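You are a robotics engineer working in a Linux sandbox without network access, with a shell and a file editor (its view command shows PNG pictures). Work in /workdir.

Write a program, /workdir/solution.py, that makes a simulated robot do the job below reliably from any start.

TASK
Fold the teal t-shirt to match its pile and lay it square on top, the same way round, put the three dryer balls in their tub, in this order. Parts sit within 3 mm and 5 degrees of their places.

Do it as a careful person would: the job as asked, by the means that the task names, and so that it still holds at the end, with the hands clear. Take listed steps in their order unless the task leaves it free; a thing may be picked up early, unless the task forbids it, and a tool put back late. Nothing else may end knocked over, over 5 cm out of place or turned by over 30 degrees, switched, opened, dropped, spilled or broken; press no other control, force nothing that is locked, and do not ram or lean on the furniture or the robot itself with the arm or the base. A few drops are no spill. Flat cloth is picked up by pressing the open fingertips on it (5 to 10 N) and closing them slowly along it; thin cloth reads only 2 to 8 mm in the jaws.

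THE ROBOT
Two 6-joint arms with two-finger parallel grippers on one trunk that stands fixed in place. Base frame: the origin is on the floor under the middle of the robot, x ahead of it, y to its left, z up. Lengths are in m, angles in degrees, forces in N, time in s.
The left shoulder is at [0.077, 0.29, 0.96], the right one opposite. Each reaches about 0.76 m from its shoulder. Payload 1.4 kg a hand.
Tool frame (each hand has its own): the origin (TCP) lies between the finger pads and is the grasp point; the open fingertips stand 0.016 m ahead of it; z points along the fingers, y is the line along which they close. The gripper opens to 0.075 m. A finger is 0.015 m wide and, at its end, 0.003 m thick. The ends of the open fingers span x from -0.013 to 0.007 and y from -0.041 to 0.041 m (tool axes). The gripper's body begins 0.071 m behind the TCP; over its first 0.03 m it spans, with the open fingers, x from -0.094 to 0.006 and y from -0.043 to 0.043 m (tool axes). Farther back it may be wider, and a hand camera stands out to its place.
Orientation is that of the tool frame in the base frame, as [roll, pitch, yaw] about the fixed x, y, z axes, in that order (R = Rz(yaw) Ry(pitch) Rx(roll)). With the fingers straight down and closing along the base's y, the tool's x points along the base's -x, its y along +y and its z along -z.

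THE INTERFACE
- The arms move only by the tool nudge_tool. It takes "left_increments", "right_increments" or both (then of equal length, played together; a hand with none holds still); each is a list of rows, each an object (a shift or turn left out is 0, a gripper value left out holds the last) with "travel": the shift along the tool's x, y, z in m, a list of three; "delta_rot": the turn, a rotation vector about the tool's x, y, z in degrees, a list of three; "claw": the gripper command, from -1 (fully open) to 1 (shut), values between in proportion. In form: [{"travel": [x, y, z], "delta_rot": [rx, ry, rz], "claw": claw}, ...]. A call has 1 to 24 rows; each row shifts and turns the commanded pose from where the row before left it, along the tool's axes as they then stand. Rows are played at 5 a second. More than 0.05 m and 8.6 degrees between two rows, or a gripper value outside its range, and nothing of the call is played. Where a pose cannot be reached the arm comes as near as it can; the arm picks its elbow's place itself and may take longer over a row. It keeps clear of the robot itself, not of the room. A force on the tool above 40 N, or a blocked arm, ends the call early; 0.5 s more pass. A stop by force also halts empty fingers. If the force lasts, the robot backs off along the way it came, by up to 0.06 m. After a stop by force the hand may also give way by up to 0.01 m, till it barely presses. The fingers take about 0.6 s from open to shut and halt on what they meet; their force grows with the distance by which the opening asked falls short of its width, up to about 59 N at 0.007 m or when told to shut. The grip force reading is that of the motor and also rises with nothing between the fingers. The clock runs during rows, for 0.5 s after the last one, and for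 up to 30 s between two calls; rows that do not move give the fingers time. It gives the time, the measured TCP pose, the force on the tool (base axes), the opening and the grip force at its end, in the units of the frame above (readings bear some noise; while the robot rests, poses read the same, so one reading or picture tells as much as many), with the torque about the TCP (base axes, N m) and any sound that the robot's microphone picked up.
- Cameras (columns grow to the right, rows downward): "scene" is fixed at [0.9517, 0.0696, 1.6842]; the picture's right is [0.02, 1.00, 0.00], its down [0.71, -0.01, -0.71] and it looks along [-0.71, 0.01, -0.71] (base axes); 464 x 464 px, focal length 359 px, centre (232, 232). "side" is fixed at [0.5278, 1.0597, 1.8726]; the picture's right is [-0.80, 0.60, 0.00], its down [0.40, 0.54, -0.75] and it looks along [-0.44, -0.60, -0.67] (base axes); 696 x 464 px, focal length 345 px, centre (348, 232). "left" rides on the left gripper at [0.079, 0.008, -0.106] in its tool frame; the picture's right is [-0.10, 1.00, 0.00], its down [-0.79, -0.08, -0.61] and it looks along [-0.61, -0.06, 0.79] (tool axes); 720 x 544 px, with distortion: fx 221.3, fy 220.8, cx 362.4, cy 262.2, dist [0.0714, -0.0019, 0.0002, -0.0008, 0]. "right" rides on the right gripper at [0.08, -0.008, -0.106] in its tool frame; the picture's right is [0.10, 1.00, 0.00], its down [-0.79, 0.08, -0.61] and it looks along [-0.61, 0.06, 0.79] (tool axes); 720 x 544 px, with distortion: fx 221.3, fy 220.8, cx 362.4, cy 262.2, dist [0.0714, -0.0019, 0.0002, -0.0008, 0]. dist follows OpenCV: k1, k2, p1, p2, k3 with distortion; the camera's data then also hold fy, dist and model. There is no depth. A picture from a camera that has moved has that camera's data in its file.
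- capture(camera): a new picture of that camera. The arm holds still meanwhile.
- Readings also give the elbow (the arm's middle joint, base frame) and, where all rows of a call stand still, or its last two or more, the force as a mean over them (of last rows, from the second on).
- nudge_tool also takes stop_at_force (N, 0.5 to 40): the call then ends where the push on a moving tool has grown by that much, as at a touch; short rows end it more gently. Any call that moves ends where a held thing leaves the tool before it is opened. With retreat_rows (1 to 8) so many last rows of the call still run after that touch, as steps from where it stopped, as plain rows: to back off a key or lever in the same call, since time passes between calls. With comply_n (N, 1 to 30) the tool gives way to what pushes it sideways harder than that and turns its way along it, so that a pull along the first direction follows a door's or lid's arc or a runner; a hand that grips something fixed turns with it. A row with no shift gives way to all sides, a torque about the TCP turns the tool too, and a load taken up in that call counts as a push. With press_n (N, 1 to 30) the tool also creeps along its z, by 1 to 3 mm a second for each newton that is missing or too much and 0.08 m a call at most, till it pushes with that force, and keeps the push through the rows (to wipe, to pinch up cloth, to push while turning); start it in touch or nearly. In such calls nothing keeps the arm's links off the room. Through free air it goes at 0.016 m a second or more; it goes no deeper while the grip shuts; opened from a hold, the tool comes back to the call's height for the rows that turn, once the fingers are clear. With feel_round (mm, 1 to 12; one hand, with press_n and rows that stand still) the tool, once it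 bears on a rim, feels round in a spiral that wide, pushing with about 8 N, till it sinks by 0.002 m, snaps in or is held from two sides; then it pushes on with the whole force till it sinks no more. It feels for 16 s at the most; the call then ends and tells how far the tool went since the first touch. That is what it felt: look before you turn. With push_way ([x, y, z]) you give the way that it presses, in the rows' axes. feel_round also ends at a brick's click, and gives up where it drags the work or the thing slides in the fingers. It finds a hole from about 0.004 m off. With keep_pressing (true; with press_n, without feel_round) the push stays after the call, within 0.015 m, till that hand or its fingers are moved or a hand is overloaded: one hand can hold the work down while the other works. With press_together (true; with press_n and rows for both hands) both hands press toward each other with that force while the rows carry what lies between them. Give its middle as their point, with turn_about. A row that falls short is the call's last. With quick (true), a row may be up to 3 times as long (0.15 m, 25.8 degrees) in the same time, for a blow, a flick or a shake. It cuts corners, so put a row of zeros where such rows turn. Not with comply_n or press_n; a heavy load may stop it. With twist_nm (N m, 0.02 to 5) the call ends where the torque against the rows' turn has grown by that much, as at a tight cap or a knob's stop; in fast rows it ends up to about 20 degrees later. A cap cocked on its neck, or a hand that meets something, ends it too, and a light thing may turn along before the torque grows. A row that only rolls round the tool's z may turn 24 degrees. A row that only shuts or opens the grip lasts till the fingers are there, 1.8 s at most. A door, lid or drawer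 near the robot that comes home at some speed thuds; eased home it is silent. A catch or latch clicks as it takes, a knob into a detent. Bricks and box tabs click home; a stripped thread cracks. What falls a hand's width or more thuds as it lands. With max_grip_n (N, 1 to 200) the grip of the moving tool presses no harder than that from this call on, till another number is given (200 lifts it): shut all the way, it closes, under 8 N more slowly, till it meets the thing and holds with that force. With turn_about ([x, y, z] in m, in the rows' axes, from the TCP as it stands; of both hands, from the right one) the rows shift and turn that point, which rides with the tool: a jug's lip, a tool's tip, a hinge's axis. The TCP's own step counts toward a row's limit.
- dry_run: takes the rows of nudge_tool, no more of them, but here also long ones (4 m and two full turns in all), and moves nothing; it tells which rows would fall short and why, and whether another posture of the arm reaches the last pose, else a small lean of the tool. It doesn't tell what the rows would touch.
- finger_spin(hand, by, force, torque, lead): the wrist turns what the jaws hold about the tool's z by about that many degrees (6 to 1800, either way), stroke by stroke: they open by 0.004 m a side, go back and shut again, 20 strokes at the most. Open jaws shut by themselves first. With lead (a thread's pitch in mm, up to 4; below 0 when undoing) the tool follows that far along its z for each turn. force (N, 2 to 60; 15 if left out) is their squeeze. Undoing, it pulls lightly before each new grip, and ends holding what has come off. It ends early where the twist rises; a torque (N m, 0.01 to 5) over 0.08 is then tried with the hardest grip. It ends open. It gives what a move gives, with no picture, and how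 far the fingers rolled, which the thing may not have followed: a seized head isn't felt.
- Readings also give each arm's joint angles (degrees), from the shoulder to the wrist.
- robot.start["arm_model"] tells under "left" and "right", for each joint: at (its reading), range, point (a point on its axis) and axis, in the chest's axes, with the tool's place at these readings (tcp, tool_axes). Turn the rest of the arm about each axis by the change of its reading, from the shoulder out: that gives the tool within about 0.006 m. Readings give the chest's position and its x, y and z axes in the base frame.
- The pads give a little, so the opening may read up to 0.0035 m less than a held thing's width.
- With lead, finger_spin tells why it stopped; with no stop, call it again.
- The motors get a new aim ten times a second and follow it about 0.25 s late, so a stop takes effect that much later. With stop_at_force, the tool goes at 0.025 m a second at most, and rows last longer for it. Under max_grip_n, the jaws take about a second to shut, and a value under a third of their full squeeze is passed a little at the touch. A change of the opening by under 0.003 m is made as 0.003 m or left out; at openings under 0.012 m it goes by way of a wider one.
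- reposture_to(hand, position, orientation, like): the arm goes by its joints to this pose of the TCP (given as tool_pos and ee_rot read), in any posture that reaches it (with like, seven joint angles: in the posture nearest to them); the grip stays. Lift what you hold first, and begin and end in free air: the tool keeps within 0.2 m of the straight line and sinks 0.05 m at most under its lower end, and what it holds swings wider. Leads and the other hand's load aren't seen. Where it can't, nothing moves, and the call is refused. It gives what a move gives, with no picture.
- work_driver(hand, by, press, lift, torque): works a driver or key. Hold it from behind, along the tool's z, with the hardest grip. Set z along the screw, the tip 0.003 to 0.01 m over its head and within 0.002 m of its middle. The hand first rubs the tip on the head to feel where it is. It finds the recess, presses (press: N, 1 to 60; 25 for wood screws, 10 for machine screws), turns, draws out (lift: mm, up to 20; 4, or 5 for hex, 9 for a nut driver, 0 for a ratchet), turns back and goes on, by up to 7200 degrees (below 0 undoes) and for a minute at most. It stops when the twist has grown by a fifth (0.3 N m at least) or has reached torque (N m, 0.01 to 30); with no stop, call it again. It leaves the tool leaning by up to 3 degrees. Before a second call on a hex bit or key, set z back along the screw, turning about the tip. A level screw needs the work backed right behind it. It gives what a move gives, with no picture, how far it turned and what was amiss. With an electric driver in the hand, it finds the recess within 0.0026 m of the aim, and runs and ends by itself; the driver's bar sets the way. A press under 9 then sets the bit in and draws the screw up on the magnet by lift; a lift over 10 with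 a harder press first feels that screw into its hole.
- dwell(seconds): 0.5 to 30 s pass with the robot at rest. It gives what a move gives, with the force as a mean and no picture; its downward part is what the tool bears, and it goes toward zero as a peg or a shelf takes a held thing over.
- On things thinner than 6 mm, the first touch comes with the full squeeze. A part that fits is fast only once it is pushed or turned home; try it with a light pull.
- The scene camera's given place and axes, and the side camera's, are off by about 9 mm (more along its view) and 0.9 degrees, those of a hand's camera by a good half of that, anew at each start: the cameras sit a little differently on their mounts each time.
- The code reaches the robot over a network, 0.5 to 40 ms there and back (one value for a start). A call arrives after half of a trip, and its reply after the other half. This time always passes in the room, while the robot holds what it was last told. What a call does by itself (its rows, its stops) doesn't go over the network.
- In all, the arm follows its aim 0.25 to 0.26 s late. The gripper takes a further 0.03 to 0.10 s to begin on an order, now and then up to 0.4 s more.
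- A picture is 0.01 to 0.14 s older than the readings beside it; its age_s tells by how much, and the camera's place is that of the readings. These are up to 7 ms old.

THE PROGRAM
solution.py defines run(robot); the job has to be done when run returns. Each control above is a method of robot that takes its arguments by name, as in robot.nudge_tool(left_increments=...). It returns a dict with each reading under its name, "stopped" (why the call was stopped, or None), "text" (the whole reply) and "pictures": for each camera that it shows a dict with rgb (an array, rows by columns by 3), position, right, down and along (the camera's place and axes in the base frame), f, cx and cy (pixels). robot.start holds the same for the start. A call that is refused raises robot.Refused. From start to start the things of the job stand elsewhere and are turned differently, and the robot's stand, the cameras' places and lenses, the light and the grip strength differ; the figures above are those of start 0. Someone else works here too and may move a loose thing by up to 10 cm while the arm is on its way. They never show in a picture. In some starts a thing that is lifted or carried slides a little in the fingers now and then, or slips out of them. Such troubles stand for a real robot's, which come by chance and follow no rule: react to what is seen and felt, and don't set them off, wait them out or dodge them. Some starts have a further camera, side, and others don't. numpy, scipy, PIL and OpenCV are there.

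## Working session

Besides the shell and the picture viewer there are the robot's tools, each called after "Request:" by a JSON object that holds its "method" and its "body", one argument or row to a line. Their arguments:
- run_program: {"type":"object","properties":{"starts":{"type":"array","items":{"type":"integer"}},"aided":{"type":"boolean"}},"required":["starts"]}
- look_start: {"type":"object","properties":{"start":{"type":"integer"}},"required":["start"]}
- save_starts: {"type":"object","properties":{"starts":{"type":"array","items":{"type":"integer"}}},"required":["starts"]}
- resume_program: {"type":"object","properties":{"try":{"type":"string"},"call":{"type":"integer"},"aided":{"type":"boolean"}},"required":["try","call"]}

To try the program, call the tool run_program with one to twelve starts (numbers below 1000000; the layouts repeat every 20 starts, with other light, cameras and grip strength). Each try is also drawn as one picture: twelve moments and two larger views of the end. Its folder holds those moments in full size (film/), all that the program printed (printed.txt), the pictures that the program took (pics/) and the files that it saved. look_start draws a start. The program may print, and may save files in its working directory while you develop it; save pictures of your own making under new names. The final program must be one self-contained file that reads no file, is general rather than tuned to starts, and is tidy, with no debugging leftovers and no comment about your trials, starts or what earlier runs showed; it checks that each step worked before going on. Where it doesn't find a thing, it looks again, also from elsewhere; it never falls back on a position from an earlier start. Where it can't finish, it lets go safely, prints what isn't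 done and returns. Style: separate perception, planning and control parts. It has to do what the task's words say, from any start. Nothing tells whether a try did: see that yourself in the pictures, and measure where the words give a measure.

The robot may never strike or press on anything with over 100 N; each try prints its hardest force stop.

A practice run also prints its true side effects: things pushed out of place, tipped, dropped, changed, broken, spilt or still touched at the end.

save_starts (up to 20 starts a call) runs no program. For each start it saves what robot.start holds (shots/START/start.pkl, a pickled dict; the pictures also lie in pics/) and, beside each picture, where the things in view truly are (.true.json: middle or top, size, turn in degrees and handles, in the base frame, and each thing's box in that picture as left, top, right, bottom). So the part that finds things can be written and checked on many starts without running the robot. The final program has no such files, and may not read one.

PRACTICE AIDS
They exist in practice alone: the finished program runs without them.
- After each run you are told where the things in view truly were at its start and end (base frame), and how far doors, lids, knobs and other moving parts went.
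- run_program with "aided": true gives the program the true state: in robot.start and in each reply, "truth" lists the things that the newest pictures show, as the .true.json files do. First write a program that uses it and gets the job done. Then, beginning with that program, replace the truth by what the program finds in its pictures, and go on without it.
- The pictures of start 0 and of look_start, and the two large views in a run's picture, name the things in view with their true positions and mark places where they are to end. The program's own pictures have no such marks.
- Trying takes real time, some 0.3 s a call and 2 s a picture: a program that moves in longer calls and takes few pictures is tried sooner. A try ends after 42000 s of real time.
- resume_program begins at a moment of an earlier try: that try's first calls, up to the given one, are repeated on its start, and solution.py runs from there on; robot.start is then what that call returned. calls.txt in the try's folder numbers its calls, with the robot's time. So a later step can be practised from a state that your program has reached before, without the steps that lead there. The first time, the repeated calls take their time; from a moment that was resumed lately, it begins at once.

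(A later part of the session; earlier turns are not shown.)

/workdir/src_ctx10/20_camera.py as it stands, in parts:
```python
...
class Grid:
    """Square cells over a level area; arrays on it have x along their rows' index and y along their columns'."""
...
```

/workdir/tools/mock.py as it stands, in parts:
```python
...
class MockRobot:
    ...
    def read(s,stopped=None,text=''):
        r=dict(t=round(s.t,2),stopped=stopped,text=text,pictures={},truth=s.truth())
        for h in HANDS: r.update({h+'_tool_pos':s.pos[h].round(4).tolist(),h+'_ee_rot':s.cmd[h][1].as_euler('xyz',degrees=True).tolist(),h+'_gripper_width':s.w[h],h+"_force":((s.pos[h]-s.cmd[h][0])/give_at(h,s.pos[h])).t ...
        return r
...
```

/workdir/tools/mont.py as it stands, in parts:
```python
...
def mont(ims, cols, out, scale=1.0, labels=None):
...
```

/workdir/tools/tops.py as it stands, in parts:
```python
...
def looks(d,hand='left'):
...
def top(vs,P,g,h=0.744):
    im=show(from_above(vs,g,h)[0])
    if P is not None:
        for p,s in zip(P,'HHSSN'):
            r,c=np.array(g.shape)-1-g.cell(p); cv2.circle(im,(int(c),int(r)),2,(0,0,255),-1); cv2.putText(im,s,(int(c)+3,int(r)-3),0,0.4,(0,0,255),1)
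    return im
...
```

```bash
cd /workdir; cat src/40_control.py src/22_scene.py; cat tools/harness.py
```

```text
# ======================================================================================
# Control: the arms and their fingers
# ======================================================================================

FULL_OPENING = 0.075
MOST_ROWS = 24


def claw_for(opening):
    return float(np.clip(1 - 2 * opening / FULL_OPENING, -1, 1))


class Arms:
    """Moves the hands to places in the base frame, keeping track of the poses they were last told."""

    def __init__(self, robot):
        self.robot = robot
        self.reading = robot.start
        self.aim, self.wish = {}, {}
        self.settled = True
        self.aim_where_they_are(HANDS)

    def place(self, hand):
        return np.array(self.reading[f"{hand}_tool_pos"], float)

    def turn(self, hand):
        return Rotation.from_euler("xyz", self.reading[f"{hand}_ee_rot"], degrees=True)

    def tip(self, hand):
        return self.place(hand) + fingertip_offset(self.turn(hand).as_matrix())

    def heading(self, hand):
        return heading_of(self.turn(hand).apply([0, 1, 0])) - 90

    def opening(self, hand):
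        return self.reading[f"{hand}_gripper_width"]

    def push(self, hand):
        """The upward force on a hand, its joints' friction included."""
        return self.reading[f"{hand}_force"][2]

    def lag(self, hand):
        """How far the hand stands off the place it was told."""
        return self.place(hand) - self.aim[hand][0]

    def aim_where_they_are(self, hands):
        for hand in hands:
            self.aim[hand], self.wish[hand] = (self.place(hand), self.turn(hand)), self.turn(hand)

    def plan(self, paths, speed):
        """Poses, one a row, for paths of places or of (place, attitude); a place alone keeps the attitude."""
        full = {}
        for hand, path in paths.items():
            full[hand], wish = [], self.wish[hand]
            for point in path:
                place, wish = point if isinstance(point, tuple) else (point, wish)
                full[hand].append((np.array(place, float), wish))
        legs = len(next(iter(full.values())))
        poses, quick = plan_rows({hand: (*self.aim[hand], self.wish[hand]) for hand in paths}, full,
                                 np.broadcast_to(speed, legs))
        if gap_between_hands({**self.aim, **poses}).min() < min(0.003, gap_between_hands(self.aim) - 0.003):
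            raise Trouble("the hands would meet")
        return poses, {hand: path[-1][1] for hand, path in full.items()}, quick

    def can_go(self, paths):
        try:
            poses, rows = self.plan(paths, 0.3)[0], {}
            for hand, (places, turns) in poses.items():
                some = np.unique(np.linspace(0, len(places) - 1, MOST_ROWS).round().astype(int))
                rows[f"{hand}_increments"] = rows_through(self.aim[hand], places[some], turns[some])
            return "fall short" not in self.robot.dry_run(**rows)["text"]
        except (Trouble, self.robot.Refused):
            return False

    def move(self, paths, speed=0.5, opening=None, rest=0):
        poses, wishes, quick = self.plan(paths, speed)
        rows = {hand: rows_through(self.aim[hand], *poses[hand]) for hand in poses}
        count = len(next(iter(rows.values())))
        for hand in rows:
            if opening is not None:
                rows[hand][0]["claw"] = claw_for(opening)
            rows[hand] += [{"travel": [0.0, 0.0, 0.0]}] * rest
        for first in range(0, count + rest, MOST_ROWS):
            self.send({hand: rows[hand][first:first + MOST_ROWS] for hand in rows}, **({"quick": True} if quick else {}))
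            last = min(first + MOST_ROWS, count) - 1
            for hand, (places, turns) in poses.items():
                self.aim[hand] = places[last], turns[last]
        self.wish.update(wishes)

    def rise(self, hands, height):
        """Lift hands straight up; if the planner finds no way, as far as they will go."""
        try:
            self.move({hand: [self.aim[hand][0] + (0, 0, min(0.03, height / 2)), self.aim[hand][0] + (0, 0, height)]
                       for hand in hands}, (0.15, 0.45))
        except Trouble:
            for hand in hands:
                back = 0.15 * unit(SHOULDER[hand] - self.place(hand)) * (1, 1, 0)
                with suppress(Trouble):
                    self.send({hand: [{"travel": self.aim[hand][1].inv().apply((back + (0, 0, 1)) * height / 5).tolist()}] * 5})
                self.aim_where_they_are([hand])

    def swing_to(self, hand, place, turn, opening):
        """Take an empty hand to a pose in free air; by its joints if it cannot go straight."""
        try:
            self.move({hand: [(place, turn)]}, 0.7, opening)
        except Trouble:
            self.call(self.robot.reposture_to, [hand], hand=hand, position=[float(value) for value in place],
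                      orientation=turn.as_euler("xyz", degrees=True).tolist(), like=self.robot.start[f"{hand}_joint angles"])
            self.aim[hand], self.wish[hand] = (np.array(place, float), turn), turn
            self.grip([hand], opening)

    def grip(self, hands, opening, **options):
        self.send({hand: [{"claw": claw_for(opening)}] for hand in hands}, **options)

    def settle(self):
        if not self.settled:
            self.reading, self.settled = self.robot.dwell(seconds=0.5), True

    def send(self, rows, **options):
        self.call(self.robot.nudge_tool, rows, **{f"{hand}_increments": rows[hand] for hand in rows}, **options)

    def call(self, control, hands, **arguments):
        try:
            self.reading, self.settled = control(**arguments), False
        except self.robot.Refused as refusal:
            raise Trouble(f"a move was refused: {refusal}") from refusal
        if self.reading["stopped"] or "out of reach" in self.reading["text"]:
            self.aim_where_they_are(hands)
            raise Trouble(self.reading["stopped"] or "a hand fell short of its aim")


# ======================================================================================
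# Perception: the table and the things on it
# ======================================================================================

WORK_AREA = Grid((0.12, -0.7), (0.9, 0.7))
BALL_RADIUS = 0.0245
BALL_HEIGHT, RIM_HEIGHT = 0.033, 0.049  # of the balls' middles and of the tub's rim, over the table


@dataclass
class Box:
    """A level rectangle: its middle, the way of its length, length, width and height above the floor."""
    middle: np.ndarray
    way: np.ndarray
    length: float
    width: float
    height: float

    def place(self, along, across):
        return self.middle + along * self.way + across * left_of(self.way)

    def local(self, places):
        return (np.asarray(places)[..., :2] - self.middle) @ np.column_stack([self.way, left_of(self.way)])

    def corners(self, margin=0.0):
        return np.array([self.place(a * (self.length / 2 + margin), b * (self.width / 2 + margin))
                         for a, b in ((-1, -1), (-1, 1), (1, 1), (1, -1))])

    def outside(self, places):
        """How far outside the rectangle places are; below 0 inside."""
        return (np.abs(self.local(places)) - (self.length / 2, self.width / 2)).max(-1)


@dataclass
class Table:
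    """The top's height, its near and left edges, where its free part ends on the right, and the board that lies there."""
    height: float
    near: float
    left: float
    right: float
    board: np.ndarray

    def cells(self, grid):
        places = grid.points(0)
        return (places[..., 0] > self.near - 0.045) & (places[..., 1] < self.left + 0.004)


@dataclass
class Cloth:
    """A teal thing from above: the cells that it covers, those of its white print, the cells in sight, and its height."""
    grid: Grid
    mask: np.ndarray
    printed: np.ndarray = None
    seen: np.ndarray = None
    height: float = 0.0

    @property
    def places(self):
        return places_of(self.grid, self.mask)

    @property
    def area(self):
        return self.mask.sum() * self.grid.step ** 2

    @property
    def rim(self):
        contours = cv2.findContours(self.mask.astype(np.uint8), cv2.RETR_EXTERNAL, cv2.CHAIN_APPROX_NONE)[0]
        return self.grid.place(max(contours, key=len)[:, 0, ::-1])

    @property
    def shows_print(self):
        return self.printed.sum() * self.grid.step ** 2 > 0.0002

    def match(self, box):
        """The share of their joint area that both the cloth and the rectangle cover."""
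        shape = self.grid.paint(box.corners())
        return (self.mask & shape).sum() / (self.mask | shape).sum()


def blobs(grid, mask, least_area):
    """The connected parts of a mask, largest first."""
    _, labels, stats, _ = cv2.connectedComponentsWithStats(mask.astype(np.uint8))
    order = 1 + np.argsort(-stats[1:, cv2.CC_STAT_AREA])
    return [labels == index for index in order if stats[index, cv2.CC_STAT_AREA] * grid.step ** 2 > least_area]


def morph(grid, mask, operation, radius):
    return cv2.morphologyEx(mask.astype(np.uint8), operation, grid.disc(radius)) > 0


def places_of(grid, mask):
    return grid.place(np.argwhere(mask))


def hull_of(grid, mask):
    return grid.paint(cv2.convexHull(places_of(grid, mask).astype(np.float32))[:, 0])


def from_above(views, grid, height):
    """The views blended into one picture of a level plane, the steepest counting most; and the cells in sight."""
    points = grid.points(height)
    total, weights = np.zeros(points.shape), np.zeros(grid.shape)
    for view in views:
        rgb, shown = view.sample(points)
        steepness = (view.position[2] - height) / np.linalg.norm(points - view.position, axis=-1)
        weight = steepness ** 12 * np.minimum(ndimage.distance_transform_edt(shown) * grid.step, 0.03)
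        total += rgb * weight[..., None]
        weights += weight
    return (total / np.maximum(weights, 1e-30)[..., None]).astype(np.uint8), weights > 0


def find_height(views, grid, heights, test):
    """The height at which the views agree best about what passes a colour test."""
    def discord(height):
        samples = [view.sample(grid.points(height)) for view in views]
        shown = np.sum([shown for _, shown in samples], axis=0)
        passed = np.sum([test(rgb) & shown for rgb, shown in samples], axis=0)
        return (passed * (shown - passed)).sum() / max((passed * (shown - 1)).sum(), 1) if (passed > 1).any() else 1.0

    return float(min(heights, key=discord))


def box_along(places, way, height, trim=0.015):
    """The rectangle that places fill, its length along way; small bumps on its sides are left out."""
    axes = np.column_stack([way, left_of(way)])
    low, high = np.quantile(places @ axes, [trim, 1 - trim], axis=0)
    return Box(axes @ (low + high) / 2, np.asarray(way, float), *((high - low) / (1 - 2 * trim)), height)


def box_around(places, toward, height):
    """The smallest such rectangle whose length lies about along toward."""
    boxes = [box_along(places[::3], way_of(heading_of(toward) + turn), height) for turn in np.arange(-45.0, 45.0)]
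    return min(boxes, key=lambda box: box.length * box.width)


def find_table_height(views):
    coarse = Grid((0.15, -0.7), (0.9, 0.7), 0.006)
    height = find_height(views, coarse, np.arange(0.6, 0.9, 0.02), is_wood)
    return find_height(views, coarse, height + np.arange(-0.02, 0.021, 0.004), is_wood)


def find_table(views, height):
    """The table's free part, which ends on the right at the board with the balls; None if it is not in sight."""
    grid = WORK_AREA
    rgb, seen = from_above(views, grid, height)
    bare = seen & (is_wood(rgb) | is_teal(rgb))
    parts = blobs(grid, morph(grid, morph(grid, bare, cv2.MORPH_CLOSE, 0.004), cv2.MORPH_OPEN, 0.006), 0.2)
    if not parts:
        return None
    top = parts[0]
    near = grid.low[0] + grid.step * np.quantile(top.argmax(0)[top.any(0)], 0.2)
    rows = top[grid.cell([near + 0.1, 0])[0]:grid.cell([near + 0.5, 0])[0]]
    left = grid.low[1] + grid.step * np.median(rows.shape[1] - 1 - rows[:, ::-1].argmax(1))
    things = blobs(grid, morph(grid, seen & ~top, cv2.MORPH_OPEN, 0.02), 0.01)
    boards = [thing for thing in things if (thing & is_purple(rgb)).sum() * grid.step ** 2 > BALL_RADIUS ** 2]
    if not boards:
        return None
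    board = places_of(grid, boards[0])
    return Table(height, near, left, float(np.quantile(board[:, 1], 0.99)), board.mean(0))


def find_cloths(views, height, grid=WORK_AREA, least_area=0.008, within=True):
    """The teal things, largest first, as far as they lie within the given cells."""
    rgb, seen = from_above(views, grid, height)
    seen = seen & within
    dyed = morph(grid, morph(grid, is_teal(rgb) & seen, cv2.MORPH_CLOSE, 0.002), cv2.MORPH_OPEN, 0.002)
    white = morph(grid, is_white(rgb) & seen, cv2.MORPH_OPEN, 0.004)
    patches = blobs(grid, white, 0.00015)
    printed = np.zeros(grid.shape, bool)
    for patch in patches:
        rim = morph(grid, patch, cv2.MORPH_DILATE, 0.008) & ~morph(grid, patch, cv2.MORPH_DILATE, 0.004) & seen
        if rim.any() and dyed[rim].mean() > 0.4 and patch.sum() * grid.step ** 2 < 0.012:
            printed |= patch
    joined = dyed | morph(grid, dyed | printed, cv2.MORPH_CLOSE, 0.006) & morph(grid, printed, cv2.MORPH_DILATE, 0.008)
    return [Cloth(grid, ndimage.binary_fill_holes(part), printed & part, seen, height)
            for part in blobs(grid, joined, least_area)]


def find_pile(views, height):
    """The top of the pile, its length pointing from the printed fold to the collar; None if it is not in sight."""
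    for cloth in find_cloths(views, height):
        if cloth.shows_print:
            box = box_around(cloth.places, cloth.places.mean(0) - places_of(cloth.grid, cloth.printed).mean(0), height)
            if cloth.match(box) > 0.88 and box.middle[1] < 0:
                return box
    return None


def find_tub(views, table):
    """The rim of the square white tub; None if it is not in sight. Its near side blends with the wall below it."""
    grid, height = WORK_AREA, table.height + RIM_HEIGHT
    rgb, seen = from_above(views, grid, height)
    rgb = cv2.GaussianBlur(rgb, (0, 0), 1.5)
    wood = blobs(grid, morph(grid, is_wood(rgb) & seen, cv2.MORPH_OPEN, 0.006), 0.02)
    if not wood:
        return None
    red, blue = chroma(rgb)
    white = seen & hull_of(grid, np.any(wood, axis=0)) & (red > -0.12) & (red < 0.3) & (blue > -0.095) & (rgb[..., 1] > 30)
    solid = morph(grid, ndimage.binary_fill_holes(white), cv2.MORPH_OPEN, 0.036)
    for part in blobs(grid, solid, 0.008):
        places = places_of(grid, morph(grid, part, cv2.MORPH_DILATE, 0.008) & white)
        rim = box_along(places[places[:, 0] > places[:, 0].max() - 0.09], np.array([1.0, 0.0]), height)
        if 0.11 < rim.width < 0.17 and distance(rim.middle, table.board) < 0.25:
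            return Box(rim.place((rim.length - rim.width) / 2, 0), rim.way, rim.width, rim.width, height)
    return None


def find_balls(views, height, grid=WORK_AREA):
    """Middles of the purple balls, taken to lie at this height."""
    rgb, seen = from_above(views, grid, height)
    depth = ndimage.distance_transform_edt(morph(grid, is_purple(rgb) & seen, cv2.MORPH_CLOSE, 0.004)) * grid.step
    depth = cv2.GaussianBlur(depth, (0, 0), 0.003 / grid.step)
    balls = []
    while depth.max() > 0.4 * BALL_RADIUS and len(balls) < 6:
        peak = grid.place(np.unravel_index(depth.argmax(), depth.shape))
        apart = np.linalg.norm(grid.points(height)[..., :2] - peak, axis=-1)
        core = depth * (apart < 0.6 * BALL_RADIUS) > 0.7 * depth.max()
        balls.append(at(places_of(grid, core).mean(0), height))
        depth[apart < 1.5 * BALL_RADIUS] = 0
    return balls
import os, sys, time, pickle, traceback
class Late(BaseException): pass
class Logged:
    "records every call in log.pkl"
    def __init__(s,robot,minutes=None):
        s.robot=robot; s.start=robot.start; s.Refused=robot.Refused; s.n=0; s.t0=time.time(); s.minutes=minutes
        s.truth=robot.start.get('truth'); s.now=robot.start.get('t',0); s.f=open('log.pkl','wb'); s.txt=open('notes.txt','w')
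        tag=os.path.basename(os.getcwd()); s.number=int(tag.split('start')[1].split('_')[0]) if 'start' in tag else 0
        s.dump({'name':'start',**{a:b for a,b in robot.start.items() if a!='pictures'}})
    def dump(s,e): pickle.dump(e,s.f); s.f.flush()
    def note(s,*a): s.txt.write(' '.join(map(str,(f'{s.n} t={s.now:.0f}',*a)))+'\n'); s.txt.flush()
    def thing(s,name): return [t for t in s.truth if t['name']==name]
    def __getattr__(s,name):
        def call(**k):
            if s.minutes and time.time()-s.t0>60*s.minutes: s.minutes=None; raise Late()
            t=time.time(); r=getattr(s.robot,name)(**k); s.n+=1
            e={a:b for a,b in r.items() if a!='pictures'}; f=sys._getframe(1); st=[]
            while f and len(st)<8: st.append(f.f_code.co_name); f=f.f_back
            e.update(name=name,args=k,real=time.time()-t,n=s.n,stack=st[::-1])
            if name=='capture': e['cam']={a:b for a,b in r['pictures'][k['camera']].items() if a!='rgb'}
            if r.get('truth'): s.truth=r['truth']
            s.now=r.get('t',s.now); s.dump(e); return r
        return call
```

```bash
cd /workdir; ls; ls runs | tail -15; cat tools/stacks.py; cat tools/seq.py; cat tools/fixed.py; python tools/stacks.py 016 63 68 70 75
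```

```text
exp
pics
runs
shots
solution.py
src
src_ctx10
src_ctx4
src_ctx5
src_ctx7
src_ctx9
start0
tools
view
015_start51
015_start66
015_start67
016_start60
016_start61
016_start62
016_start63
016_start64
016_start65
016_start68
016_start69
016_start70
016_start72
016_start74
016_start75
"stacks.py NNN: strip, packet and stack from above"
__name__='x'
exec(open('/workdir/tools/tops.py').read())
import glob
ims=[];L=[]
def pair(V,step,hand,last=True):
    W=[v for v in V if step in v.stack and v.hand==hand and 'find' in v.stack]
    return (W[-2:] if last else W[:2]) if len(W)>1 else None
def pic(vs,c,h,size=(0.19,0.19),step=0.00125):
    g=Grid(np.array(c)-size,np.array(c)+size,step); im=top(vs,shirt_truth(vs[-1]),g,h); return im,g
for d in sorted(glob.glob(f'runs/{sys.argv[1]}_*')):
    if len(sys.argv)>2 and d.split('start')[1] not in sys.argv[2:]: continue
    V=cached(d); S=pair(V,'check_stack','right'); n=d.split('start')[1]
    if not S: continue
    A=[v for v in V if v.hand=='left' and 'find' in v.stack and v.n<S[0].n]
    P=A[-2:]; T=[v for v in A if 'stack' not in v.stack][-2:]
    ims+=[pic(T,(0.49,0.28),0.746,(0.28,0.19),0.00184)[0],pic(P,(0.43,0.28),0.756)[0]]
    t=[x for x in S[-1].truth if x['name']=='folded teal t-shirt'] or [x for x in load(d)[0]['truth'] if x['name']=='folded teal t-shirt']
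    t=max(t,key=lambda x:x['centre'][2]); im,g=pic(S,t['centre'][:2],0.8)
    b=Box(np.array(t['centre'][:2]),way_of(t['yaw']+90),0.244,0.215,0)
    cv2.polylines(im,[np.array([(np.array(g.shape)-1-g.cell(p))[::-1] for p in b.corners()])],True,(0,255,255),1)
    ims.append(im); L+=[n,'','']
mont(ims,6,'view/a.png',1.0,L)
"seq.py NNN starts..: flat, after each fold, strip"
__name__='x'
exec(open('/workdir/tools/tops.py').read())
ims=[];L=[]; g=Grid((0.17,-0.02),(0.76,0.58),0.0026)
for n in sys.argv[2:]:
    K=[(a,b,P) for a,b,P in looks(f'runs/{sys.argv[1]}_start{n}') if {'measure','fold_sleeves','fold_hem','draw_clear','fold_across'}&set(a.stack)]
    m=max(i for i,k in enumerate(K) if 'measure' in k[0].stack and i+1<len(K) and 'measure' not in K[i+1][0].stack); K=K[m:]
    K=K[:3]+K[3:][-1:]
    ims+=[top([a,b],P,g) for a,b,P in K]+[np.zeros((9,9,3),np.uint8)]*(4-len(K)); L+=[n,'','','']
mont(ims,8,'view/a.png',1.0,L)
"fixed.py NNN cam count starts..: last fixed-camera shots, cropped round the shirt"
import sys; A=sys.argv[1:]
exec(open('/workdir/tools/offline.py').read())
ims=[];L=[]
for n in A[3:]:
    d=f'runs/{A[0]}_start{n}'; F=iter(sorted([f for f in glob.glob(d+'/pics/*.png') if '/000_' not in f],key=lambda f:int(os.path.basename(f).split('_')[0]))); row=[]; tr=None
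    for e in load(d):
        tr=next((t for t in e.get('truth') or [] if t['name']=='teal t-shirt'),tr)
        if e['name']!='capture': continue
        f=next(F)
        if e['args']['camera']!=A[1] or not({'fold_across','stack'}&set(e['stack']) or 'BallJob' in str(e['stack']) or e['stack'][-3:-1]==['new','<lambda>']): continue
        c=e['cam']; p=(np.array(tr['centre'])-c['position'])@np.array([c['right'],c['down'],c['along']]).T; u=(p[:2]/p[2]*c['f']+(c['cx'],c['cy'])).astype(int); r=int(0.27*c['f']/p[2])
        im=cv2.copyMakeBorder(cv2.imread(f),r,r,r,r,0)[u[1]:u[1]+2*r,u[0]:u[0]+2*r]; row.append((cv2.resize(im,(230,230),interpolation=cv2.INTER_CUBIC),f'{n} {e["n"]}'))
    row=row[-int(A[2]):]; row+=[(np.zeros((230,230,3),np.uint8),'')]*(int(A[2])-len(row))
    ims+=[r[0] for r in row]; L+=[r[1] for r in row]
mont(ims,int(A[2]),'view/a.png',1.0,L)
```

View /workdir/view/a.png

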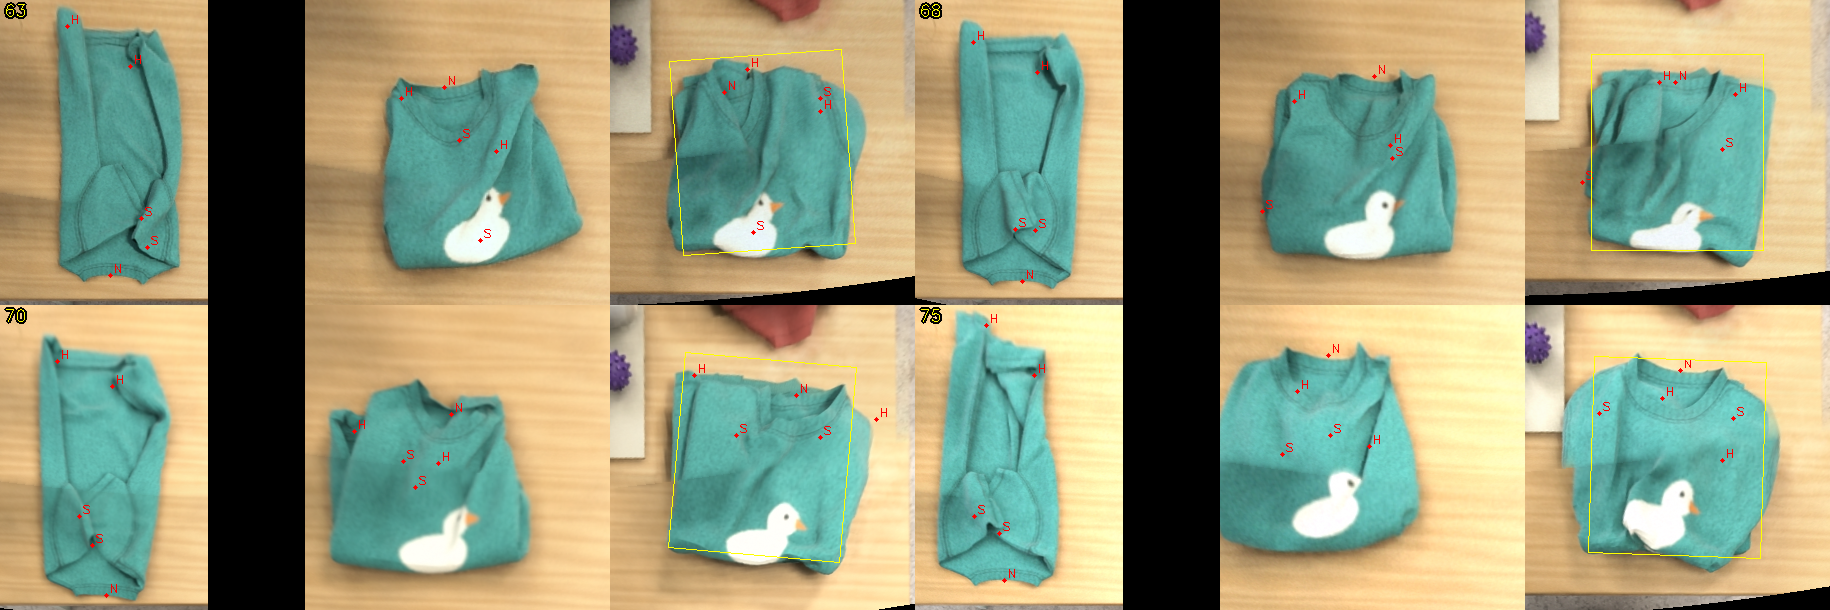

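```bash
cd /workdir; cat > tools/seq2.py <<'E'
"seq2.py NNN starts..: every look from flat to strip, larger"
__name__='x'
exec(open('/workdir/tools/tops.py').read())
ims=[];L=[]; g=Grid((0.17,-0.06),(0.76,0.56),0.0018); N=6
for n in sys.argv[2:]:
    K=[(a,b,P) for a,b,P in looks(f'runs/{sys.argv[1]}_start{n}') if {'measure','fold_sleeves','fold_hem','draw_clear','fold_across'}&set(a.stack)]
    m=max(i for i,k in enumerate(K) if 'measure' in k[0].stack and i+1<len(K) and 'measure' not in K[i+1][0].stack); K=K[m:][:N]
    ims+=[top([a,b],P,g) for a,b,P in K]+[np.zeros((9,9,3),np.uint8)]*(N-len(K)); L+=[n]+['']*(N-1)
mont(ims,N,'view/a.png',1.0,L)
E
python tools/seq2.py 016 63 68 70 72; cat tools/tops.py
```

```text
"tops.py out.png ncols scale [step,step] dir [dir..]: every changed look at the shirt, from above, truth marked"
import sys
exec(open('/workdir/tools/offline.py').read())
STEPS=('open_up','lay_flat','draw_up','measure','fold_sides','spread_out','fold_sleeves','fold_hem','draw_clear','fold_across','stack','check_stack','fetch')
def cached(d):
    c='/tmp/vc/'+d.strip('/').replace('/','_')+'.pkl'; os.makedirs('/tmp/vc',exist_ok=True)
    if not os.path.exists(c): pickle.dump([vars(v) for v in views(d,2)],open(c,'wb'))
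    V=[]
    for s in pickle.load(open(c,'rb')): v=View.__new__(View); vars(v).update(s); V.append(v)
    return V
def shirt_truth(v):
    t=[x for x in (v.truth or []) if x['name']=='teal t-shirt']; return np.array(t[0]['own_corners']+[t[0]['neck']]) if t else None
def looks(d,hand='left'):
    V=cached(d); out=[]; last=None
    W=[v for v in V if 'find' in v.stack and v.hand==hand]; i=0
    while i+1<len(W):
        a,b=W[i],W[i+1]
        if b.n-a.n>3: i+=1; continue
        i+=2; P=shirt_truth(b)
        if P is not None and last is not None and abs(P-last).max()<0.004: continue
        last=P; out.append((a,b,P))
    return out
def top(vs,P,g,h=0.744):
    im=show(from_above(vs,g,h)[0])
    if P is not None:
        for p,s in zip(P,'HHSSN'):
            r,c=np.array(g.shape)-1-g.cell(p); cv2.circle(im,(int(c),int(r)),2,(0,0,255),-1); cv2.putText(im,s,(int(c)+3,int(r)-3),0,0.4,(0,0,255),1)
    return im
if __name__=='__main__':
    g=Grid((0.14,-0.12),(0.74,0.62),0.002); ims=[]; L=[]; A=sys.argv[4:]; want=None
    if not os.path.isdir(A[0]): want=A.pop(0).split(',')
    for d in A:
        for a,b,P in looks(d)[1:]:
            st=[s for s in a.stack if s in STEPS][-1:] or ['?']
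            if want and st[0] not in want: continue
            ims.append(top([a,b],P,g)); L.append(f"{d.split('start')[1]} n{a.n} {st[0]}")
    mont(ims,int(sys.argv[2]),sys.argv[1],float(sys.argv[3]),L)
```

View /workdir/view/a.png

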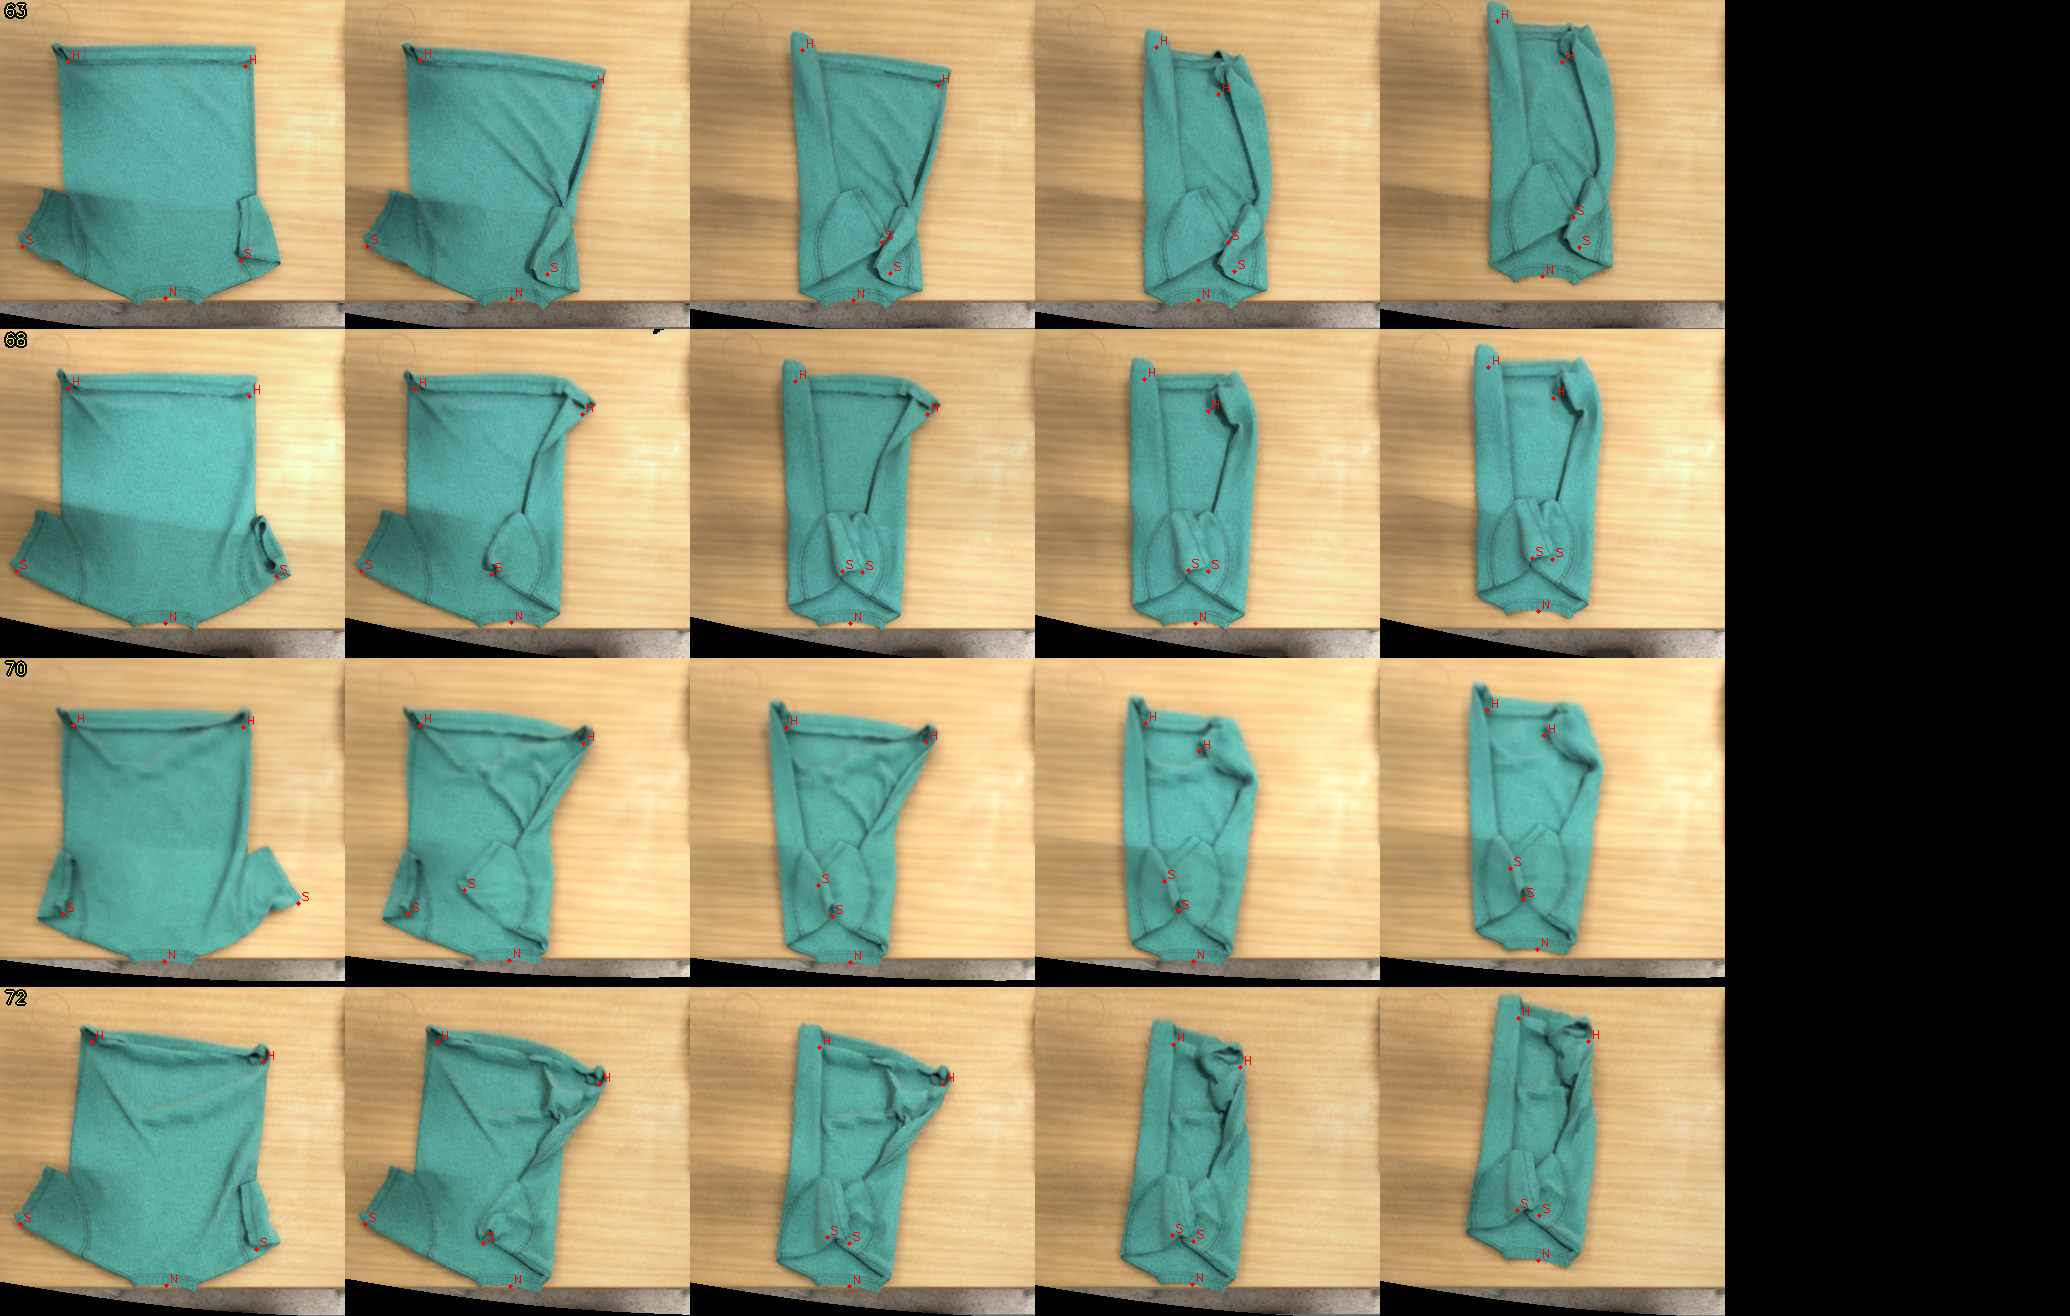

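```bash
cd /workdir; for n in 63 68 70 75; do grep -h "== balls" runs/016_start$n/notes.txt | cut -c1-700; done; echo; awk '/== fold_across/{p=1} p' runs/016_start68/notes.txt | cut -c1-420 | head -32
```

```text
571 t=485 == balls [{'name': 'teal t-shirt', 'centre': [0.363, -0.369, 0.796], 'corners': [[0.266, -0.261, 0.793], [0.26, -0.473, 0.791], [0.455, -0.501, 0.78], [0.495, -0.31, 0.804]], 'top_z': 0.83, 'own_corners': [[0.492, -0.352, 0.806], [0.439, -0.443, 0.794], [0.456, -0.443, 0.789], [0.288, -0.36, 0.786]], 'lies_open': 0.28, 'neck': [0.463, -0.323, 0.806]}]
307 t=259 == balls [{'name': 'teal t-shirt', 'centre': [0.347, -0.381, 0.797], 'corners': [[0.267, -0.269, 0.789], [0.229, -0.466, 0.784], [0.441, -0.488, 0.791], [0.463, -0.312, 0.804]], 'top_z': 0.846, 'own_corners': [[0.46, -0.357, 0.795], [0.445, -0.452, 0.799], [0.376, -0.436, 0.793], [0.335, -0.261, 0.777]], 'lies_open': 0.26, 'neck': [0.459, -0.377, 0.805]}]
329 t=291 == balls [{'name': 'teal t-shirt', 'centre': [0.387, -0.392, 0.794], 'corners': [[0.298, -0.264, 0.8], [0.267, -0.469, 0.801], [0.463, -0.526, 0.782], [0.523, -0.273, 0.787]], 'top_z': 0.822, 'own_corners': [[0.515, -0.295, 0.792], [0.461, -0.523, 0.75], [0.438, -0.452, 0.794], [0.44, -0.347, 0.81]], 'lies_open': 0.3, 'neck': [0.491, -0.423, 0.793]}]
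624 t=554 == balls [{'name': 'teal t-shirt', 'centre': [0.363, -0.35, 0.791], 'corners': [[0.268, -0.245, 0.781], [0.255, -0.43, 0.797], [0.436, -0.496, 0.774], [0.492, -0.273, 0.781]], 'top_z': 0.827, 'own_corners': [[0.459, -0.351, 0.796], [0.381, -0.426, 0.791], [0.434, -0.44, 0.785], [0.44, -0.272, 0.783]], 'lies_open': 0.32, 'neck': [0.494, -0.374, 0.784]}]

231 t=197 == fold_across min 63 ([[692, 365, 748], [637, 247, 747], [348, 286, 767], [346, 250, 760], [252, 274, 742]], 0.779)
231 t=197   body Box([0.49, 0.275] hd 180.0 L 0.475 W 0.356) shoulders [0.097, 0.11]
231 t=197   strip Box([0.487, 0.278] hd -179.7 L 0.474 W 0.219) match 0.90
231 t=197   box Box([0.487, 0.278] hd -179.7 L 0.474 W 0.219) match 0.90 length 0.450
237 t=203   closer [0.266, 0.354] [-8.0, -0.0] slant 1.8 lean 22
238 t=203   closer [0.256, 0.2] [-6.0, -0.0] slant -1.3 lean 26
239 t=205   pressed [('left', 8.1, [0.001, 0.0, 0.004], 0.741), ('right', 8.0, [0.009, 0.026, 0.033], 0.746)]
240 t=206   held {'left': [0.283, 0.353], 'right': [0.278, 0.22]} [(0.002, 21, -83), (0.0029, 33, 90)] ([[690, 364, 749], [634, 248, 747], [344, 289, 766], [343, 253, 759], [260, 281, 745]], 0.778)
244 t=209   carried [[[0.275, 0.355, 1.038], [0.272, 0.218, 1.038]]] at [[0.274, 0.356, 1.033], [0.271, 0.218, 1.033]] [0.0017, 0.0029] ([[495, 378, 748], [437, 263, 749], [350, 295, 918], [342, 386, 868], [259, 283, 1033]], 1.044)
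247 t=210   hem -0.223 expected -0.231
251 t=214   carried [[[0.306, 0.356, 0.947], [0.302, 0.218, 0.947]], [[0.4, 0.356, 0.906], [0.396, 0.219, 0.906]], [[0.503, 0.357, 0.77], [0.499, 0.219, 0.77]]] at [[0.502, 0.359, 0.771], [0.496, 0.223, 0.775]] [0.0017, 0.0029] ([[494, 378, 746], [443, 261, 751], [423, 256, 745], [356, 418, 744], [489, 289, 785]], 0.786)
256 t=218   let go ([[494, 378, 747], [439, 258, 750], [422, 255, 746], [356, 417, 742], [525, 278, 742]], 0.787)
256 t=218 == stack min 71 ([[494, 378, 747], [439, 258, 750], [422, 255, 746], [356, 417, 742], [525, 278, 742]], 0.787)
266 t=225   pile Box([0.371, -0.38] hd -0.1 L 0.225 W 0.202)
272 t=229   box Box([0.414, 0.296] hd 0.0 L 0.223 W 0.231) match 0.91 length 0.226
278 t=235   closer [0.306, 0.374] [-10.0, -0.0] slant 1.5 lean 22
279 t=235   closer [0.306, 0.218] [-6.0, -0.0] slant -1.1 lean 29
280 t=237   pressed [('left', 11.4, [0.004, 0.001, 0.01], 0.746), ('right', 8.0, [0.011, 0.023, 0.039], 0.75)]
281 t=238   held {'left': [0.326, 0.374], 'right': [0.32, 0.234]} [(0.0064, 21, -83), (0.0064, 37, 83)] ([[495, 375, 748], [432, 257, 749], [416, 254, 748], [359, 418, 741], [517, 276, 742]], 0.789)
285 t=241   carried [[[0.424, 0.376, 0.913], [0.422, 0.232, 0.913]], [[0.381, 0.376, 1.062], [0.378, 0.232, 1.062]]] at [[0.38, 0.377, 1.059], [0.375, 0.232, 1.055]] [0.0061, 0.0064] ([[372, 364, 858], [384, 276, 857], [376, 260, 938], [370, 415, 1007], [405, 310, 854]], 1.082)
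290 t=250   carried [[[0.306, -0.3, 1.072], [0.299, -0.444, 1.072]], [[0.502, -0.301, 1.022], [0.495, -0.445, 1.022]], [[0.286, -0.3, 0.826], [0.279, -0.444, 0.826]]] at [[0.289, -0.3, 0.829], [0.282, -0.442, 0.826]] [0.0061, 0.0061] ([[473, -356, 795], [463, -445, 798], [390, -433, 793], [343, -261, 787], [473, -368, 808]], 0.851)
294 t=251   carried [[[0.264, -0.3, 0.796], [0.256, -0.445, 0.799]]] at [[0.269, -0.301, 0.803], [0.257, -0.444, 0.8]] [0.0061, 0.0061] ([[460, -357, 795], [443, -453, 802], [375, -436, 793], [331, -262, 776], [458, -378, 806]], 0.851)
298 t=253   let go ([[460, -357, 795], [445, -452, 799], [376, -436, 793], [335, -261, 777], [459, -377, 805]], 0.846)
298 t=253 == check_stack min 85 ([[460, -357, 795], [445, -452, 799], [376, -436, 793], [335, -261, 777], [459, -377, 805]], 0.846)
307 t=259 == balls [{'name': 'teal t-shirt', 'centre': [0.347, -0.381, 0.797], 'corners': [[0.267, -0.269, 0.789], [0.229, -0.466, 0.784], [0.441, -0.488, 0.791], [0.463, -0.312, 0.804]], 'top_z': 0.846, 'own_corners': [[0.46, -0.357, 0.795], [0.445, -0.452, 0.799], [0.376, -0.436, 0.793], [0.335, -0.261, 0.777]], 'lies_open': 0.26, 'neck': [0.459, -0.377, 0.805]}]
316 t=265   balls [[[0.473, -0.128, 0.773], [0.539, -0.187, 0.773], [0.555, -0.106, 0.773]], []] Box([0.673, -0.15] hd 0.0 L 0.136 W 0.136) [[0.55, -0.11, 0.773], [0.535, -0.19, 0.773], [0.47, -0.13, 0.773]]
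337 t=285   balls [[[0.538, -0.187, 0.773], [0.554, -0.106, 0.773]], [[0.719, -0.193, 0.773]]] Box([0.675, -0.15] hd 0.0 L 0.136 W 0.136) [[0.55, -0.11, 0.773], [0.535, -0.19, 0.773], [0.71, -0.192, 0.776]]
358 t=304   balls [[[0.555, -0.108, 0.773]], [[0.719, -0.194, 0.773], [0.659, -0.195, 0.773]]] Box([0.674, -0.151] hd 0.0 L 0.138 W 0.138) [[0.55, -0.11, 0.773], [0.644, -0.193, 0.777], [0.71, -0.192, 0.776]]
362 t=307 PRINT balls: a ball is no longer where it was seen
372 t=314   balls [[[0.493, -0.14, 0.773]], [[0.722, -0.193, 0.773], [0.659, -0.194, 0.773]]] Box([0.675, -0.15] hd 0.0 L 0.136 W 0.136) [[0.489, -0.141, 0.773], [0.644, -0.193, 0.777], [0.71, -0.192, 0.776]]
393 t=333   balls [[], [[0.719, -0.193, 0.773], [0.658, -0.194, 0.773], [0.654, -0.106, 0.773]]] Box([0.675, -0.15] hd 0.0 L 0.136 W 0.136) [[0.64, -0.109, 0.777], [0.644, -0.193, 0.777], [0.71, -0.192, 0.776]]
393 t=333 missing 0
```

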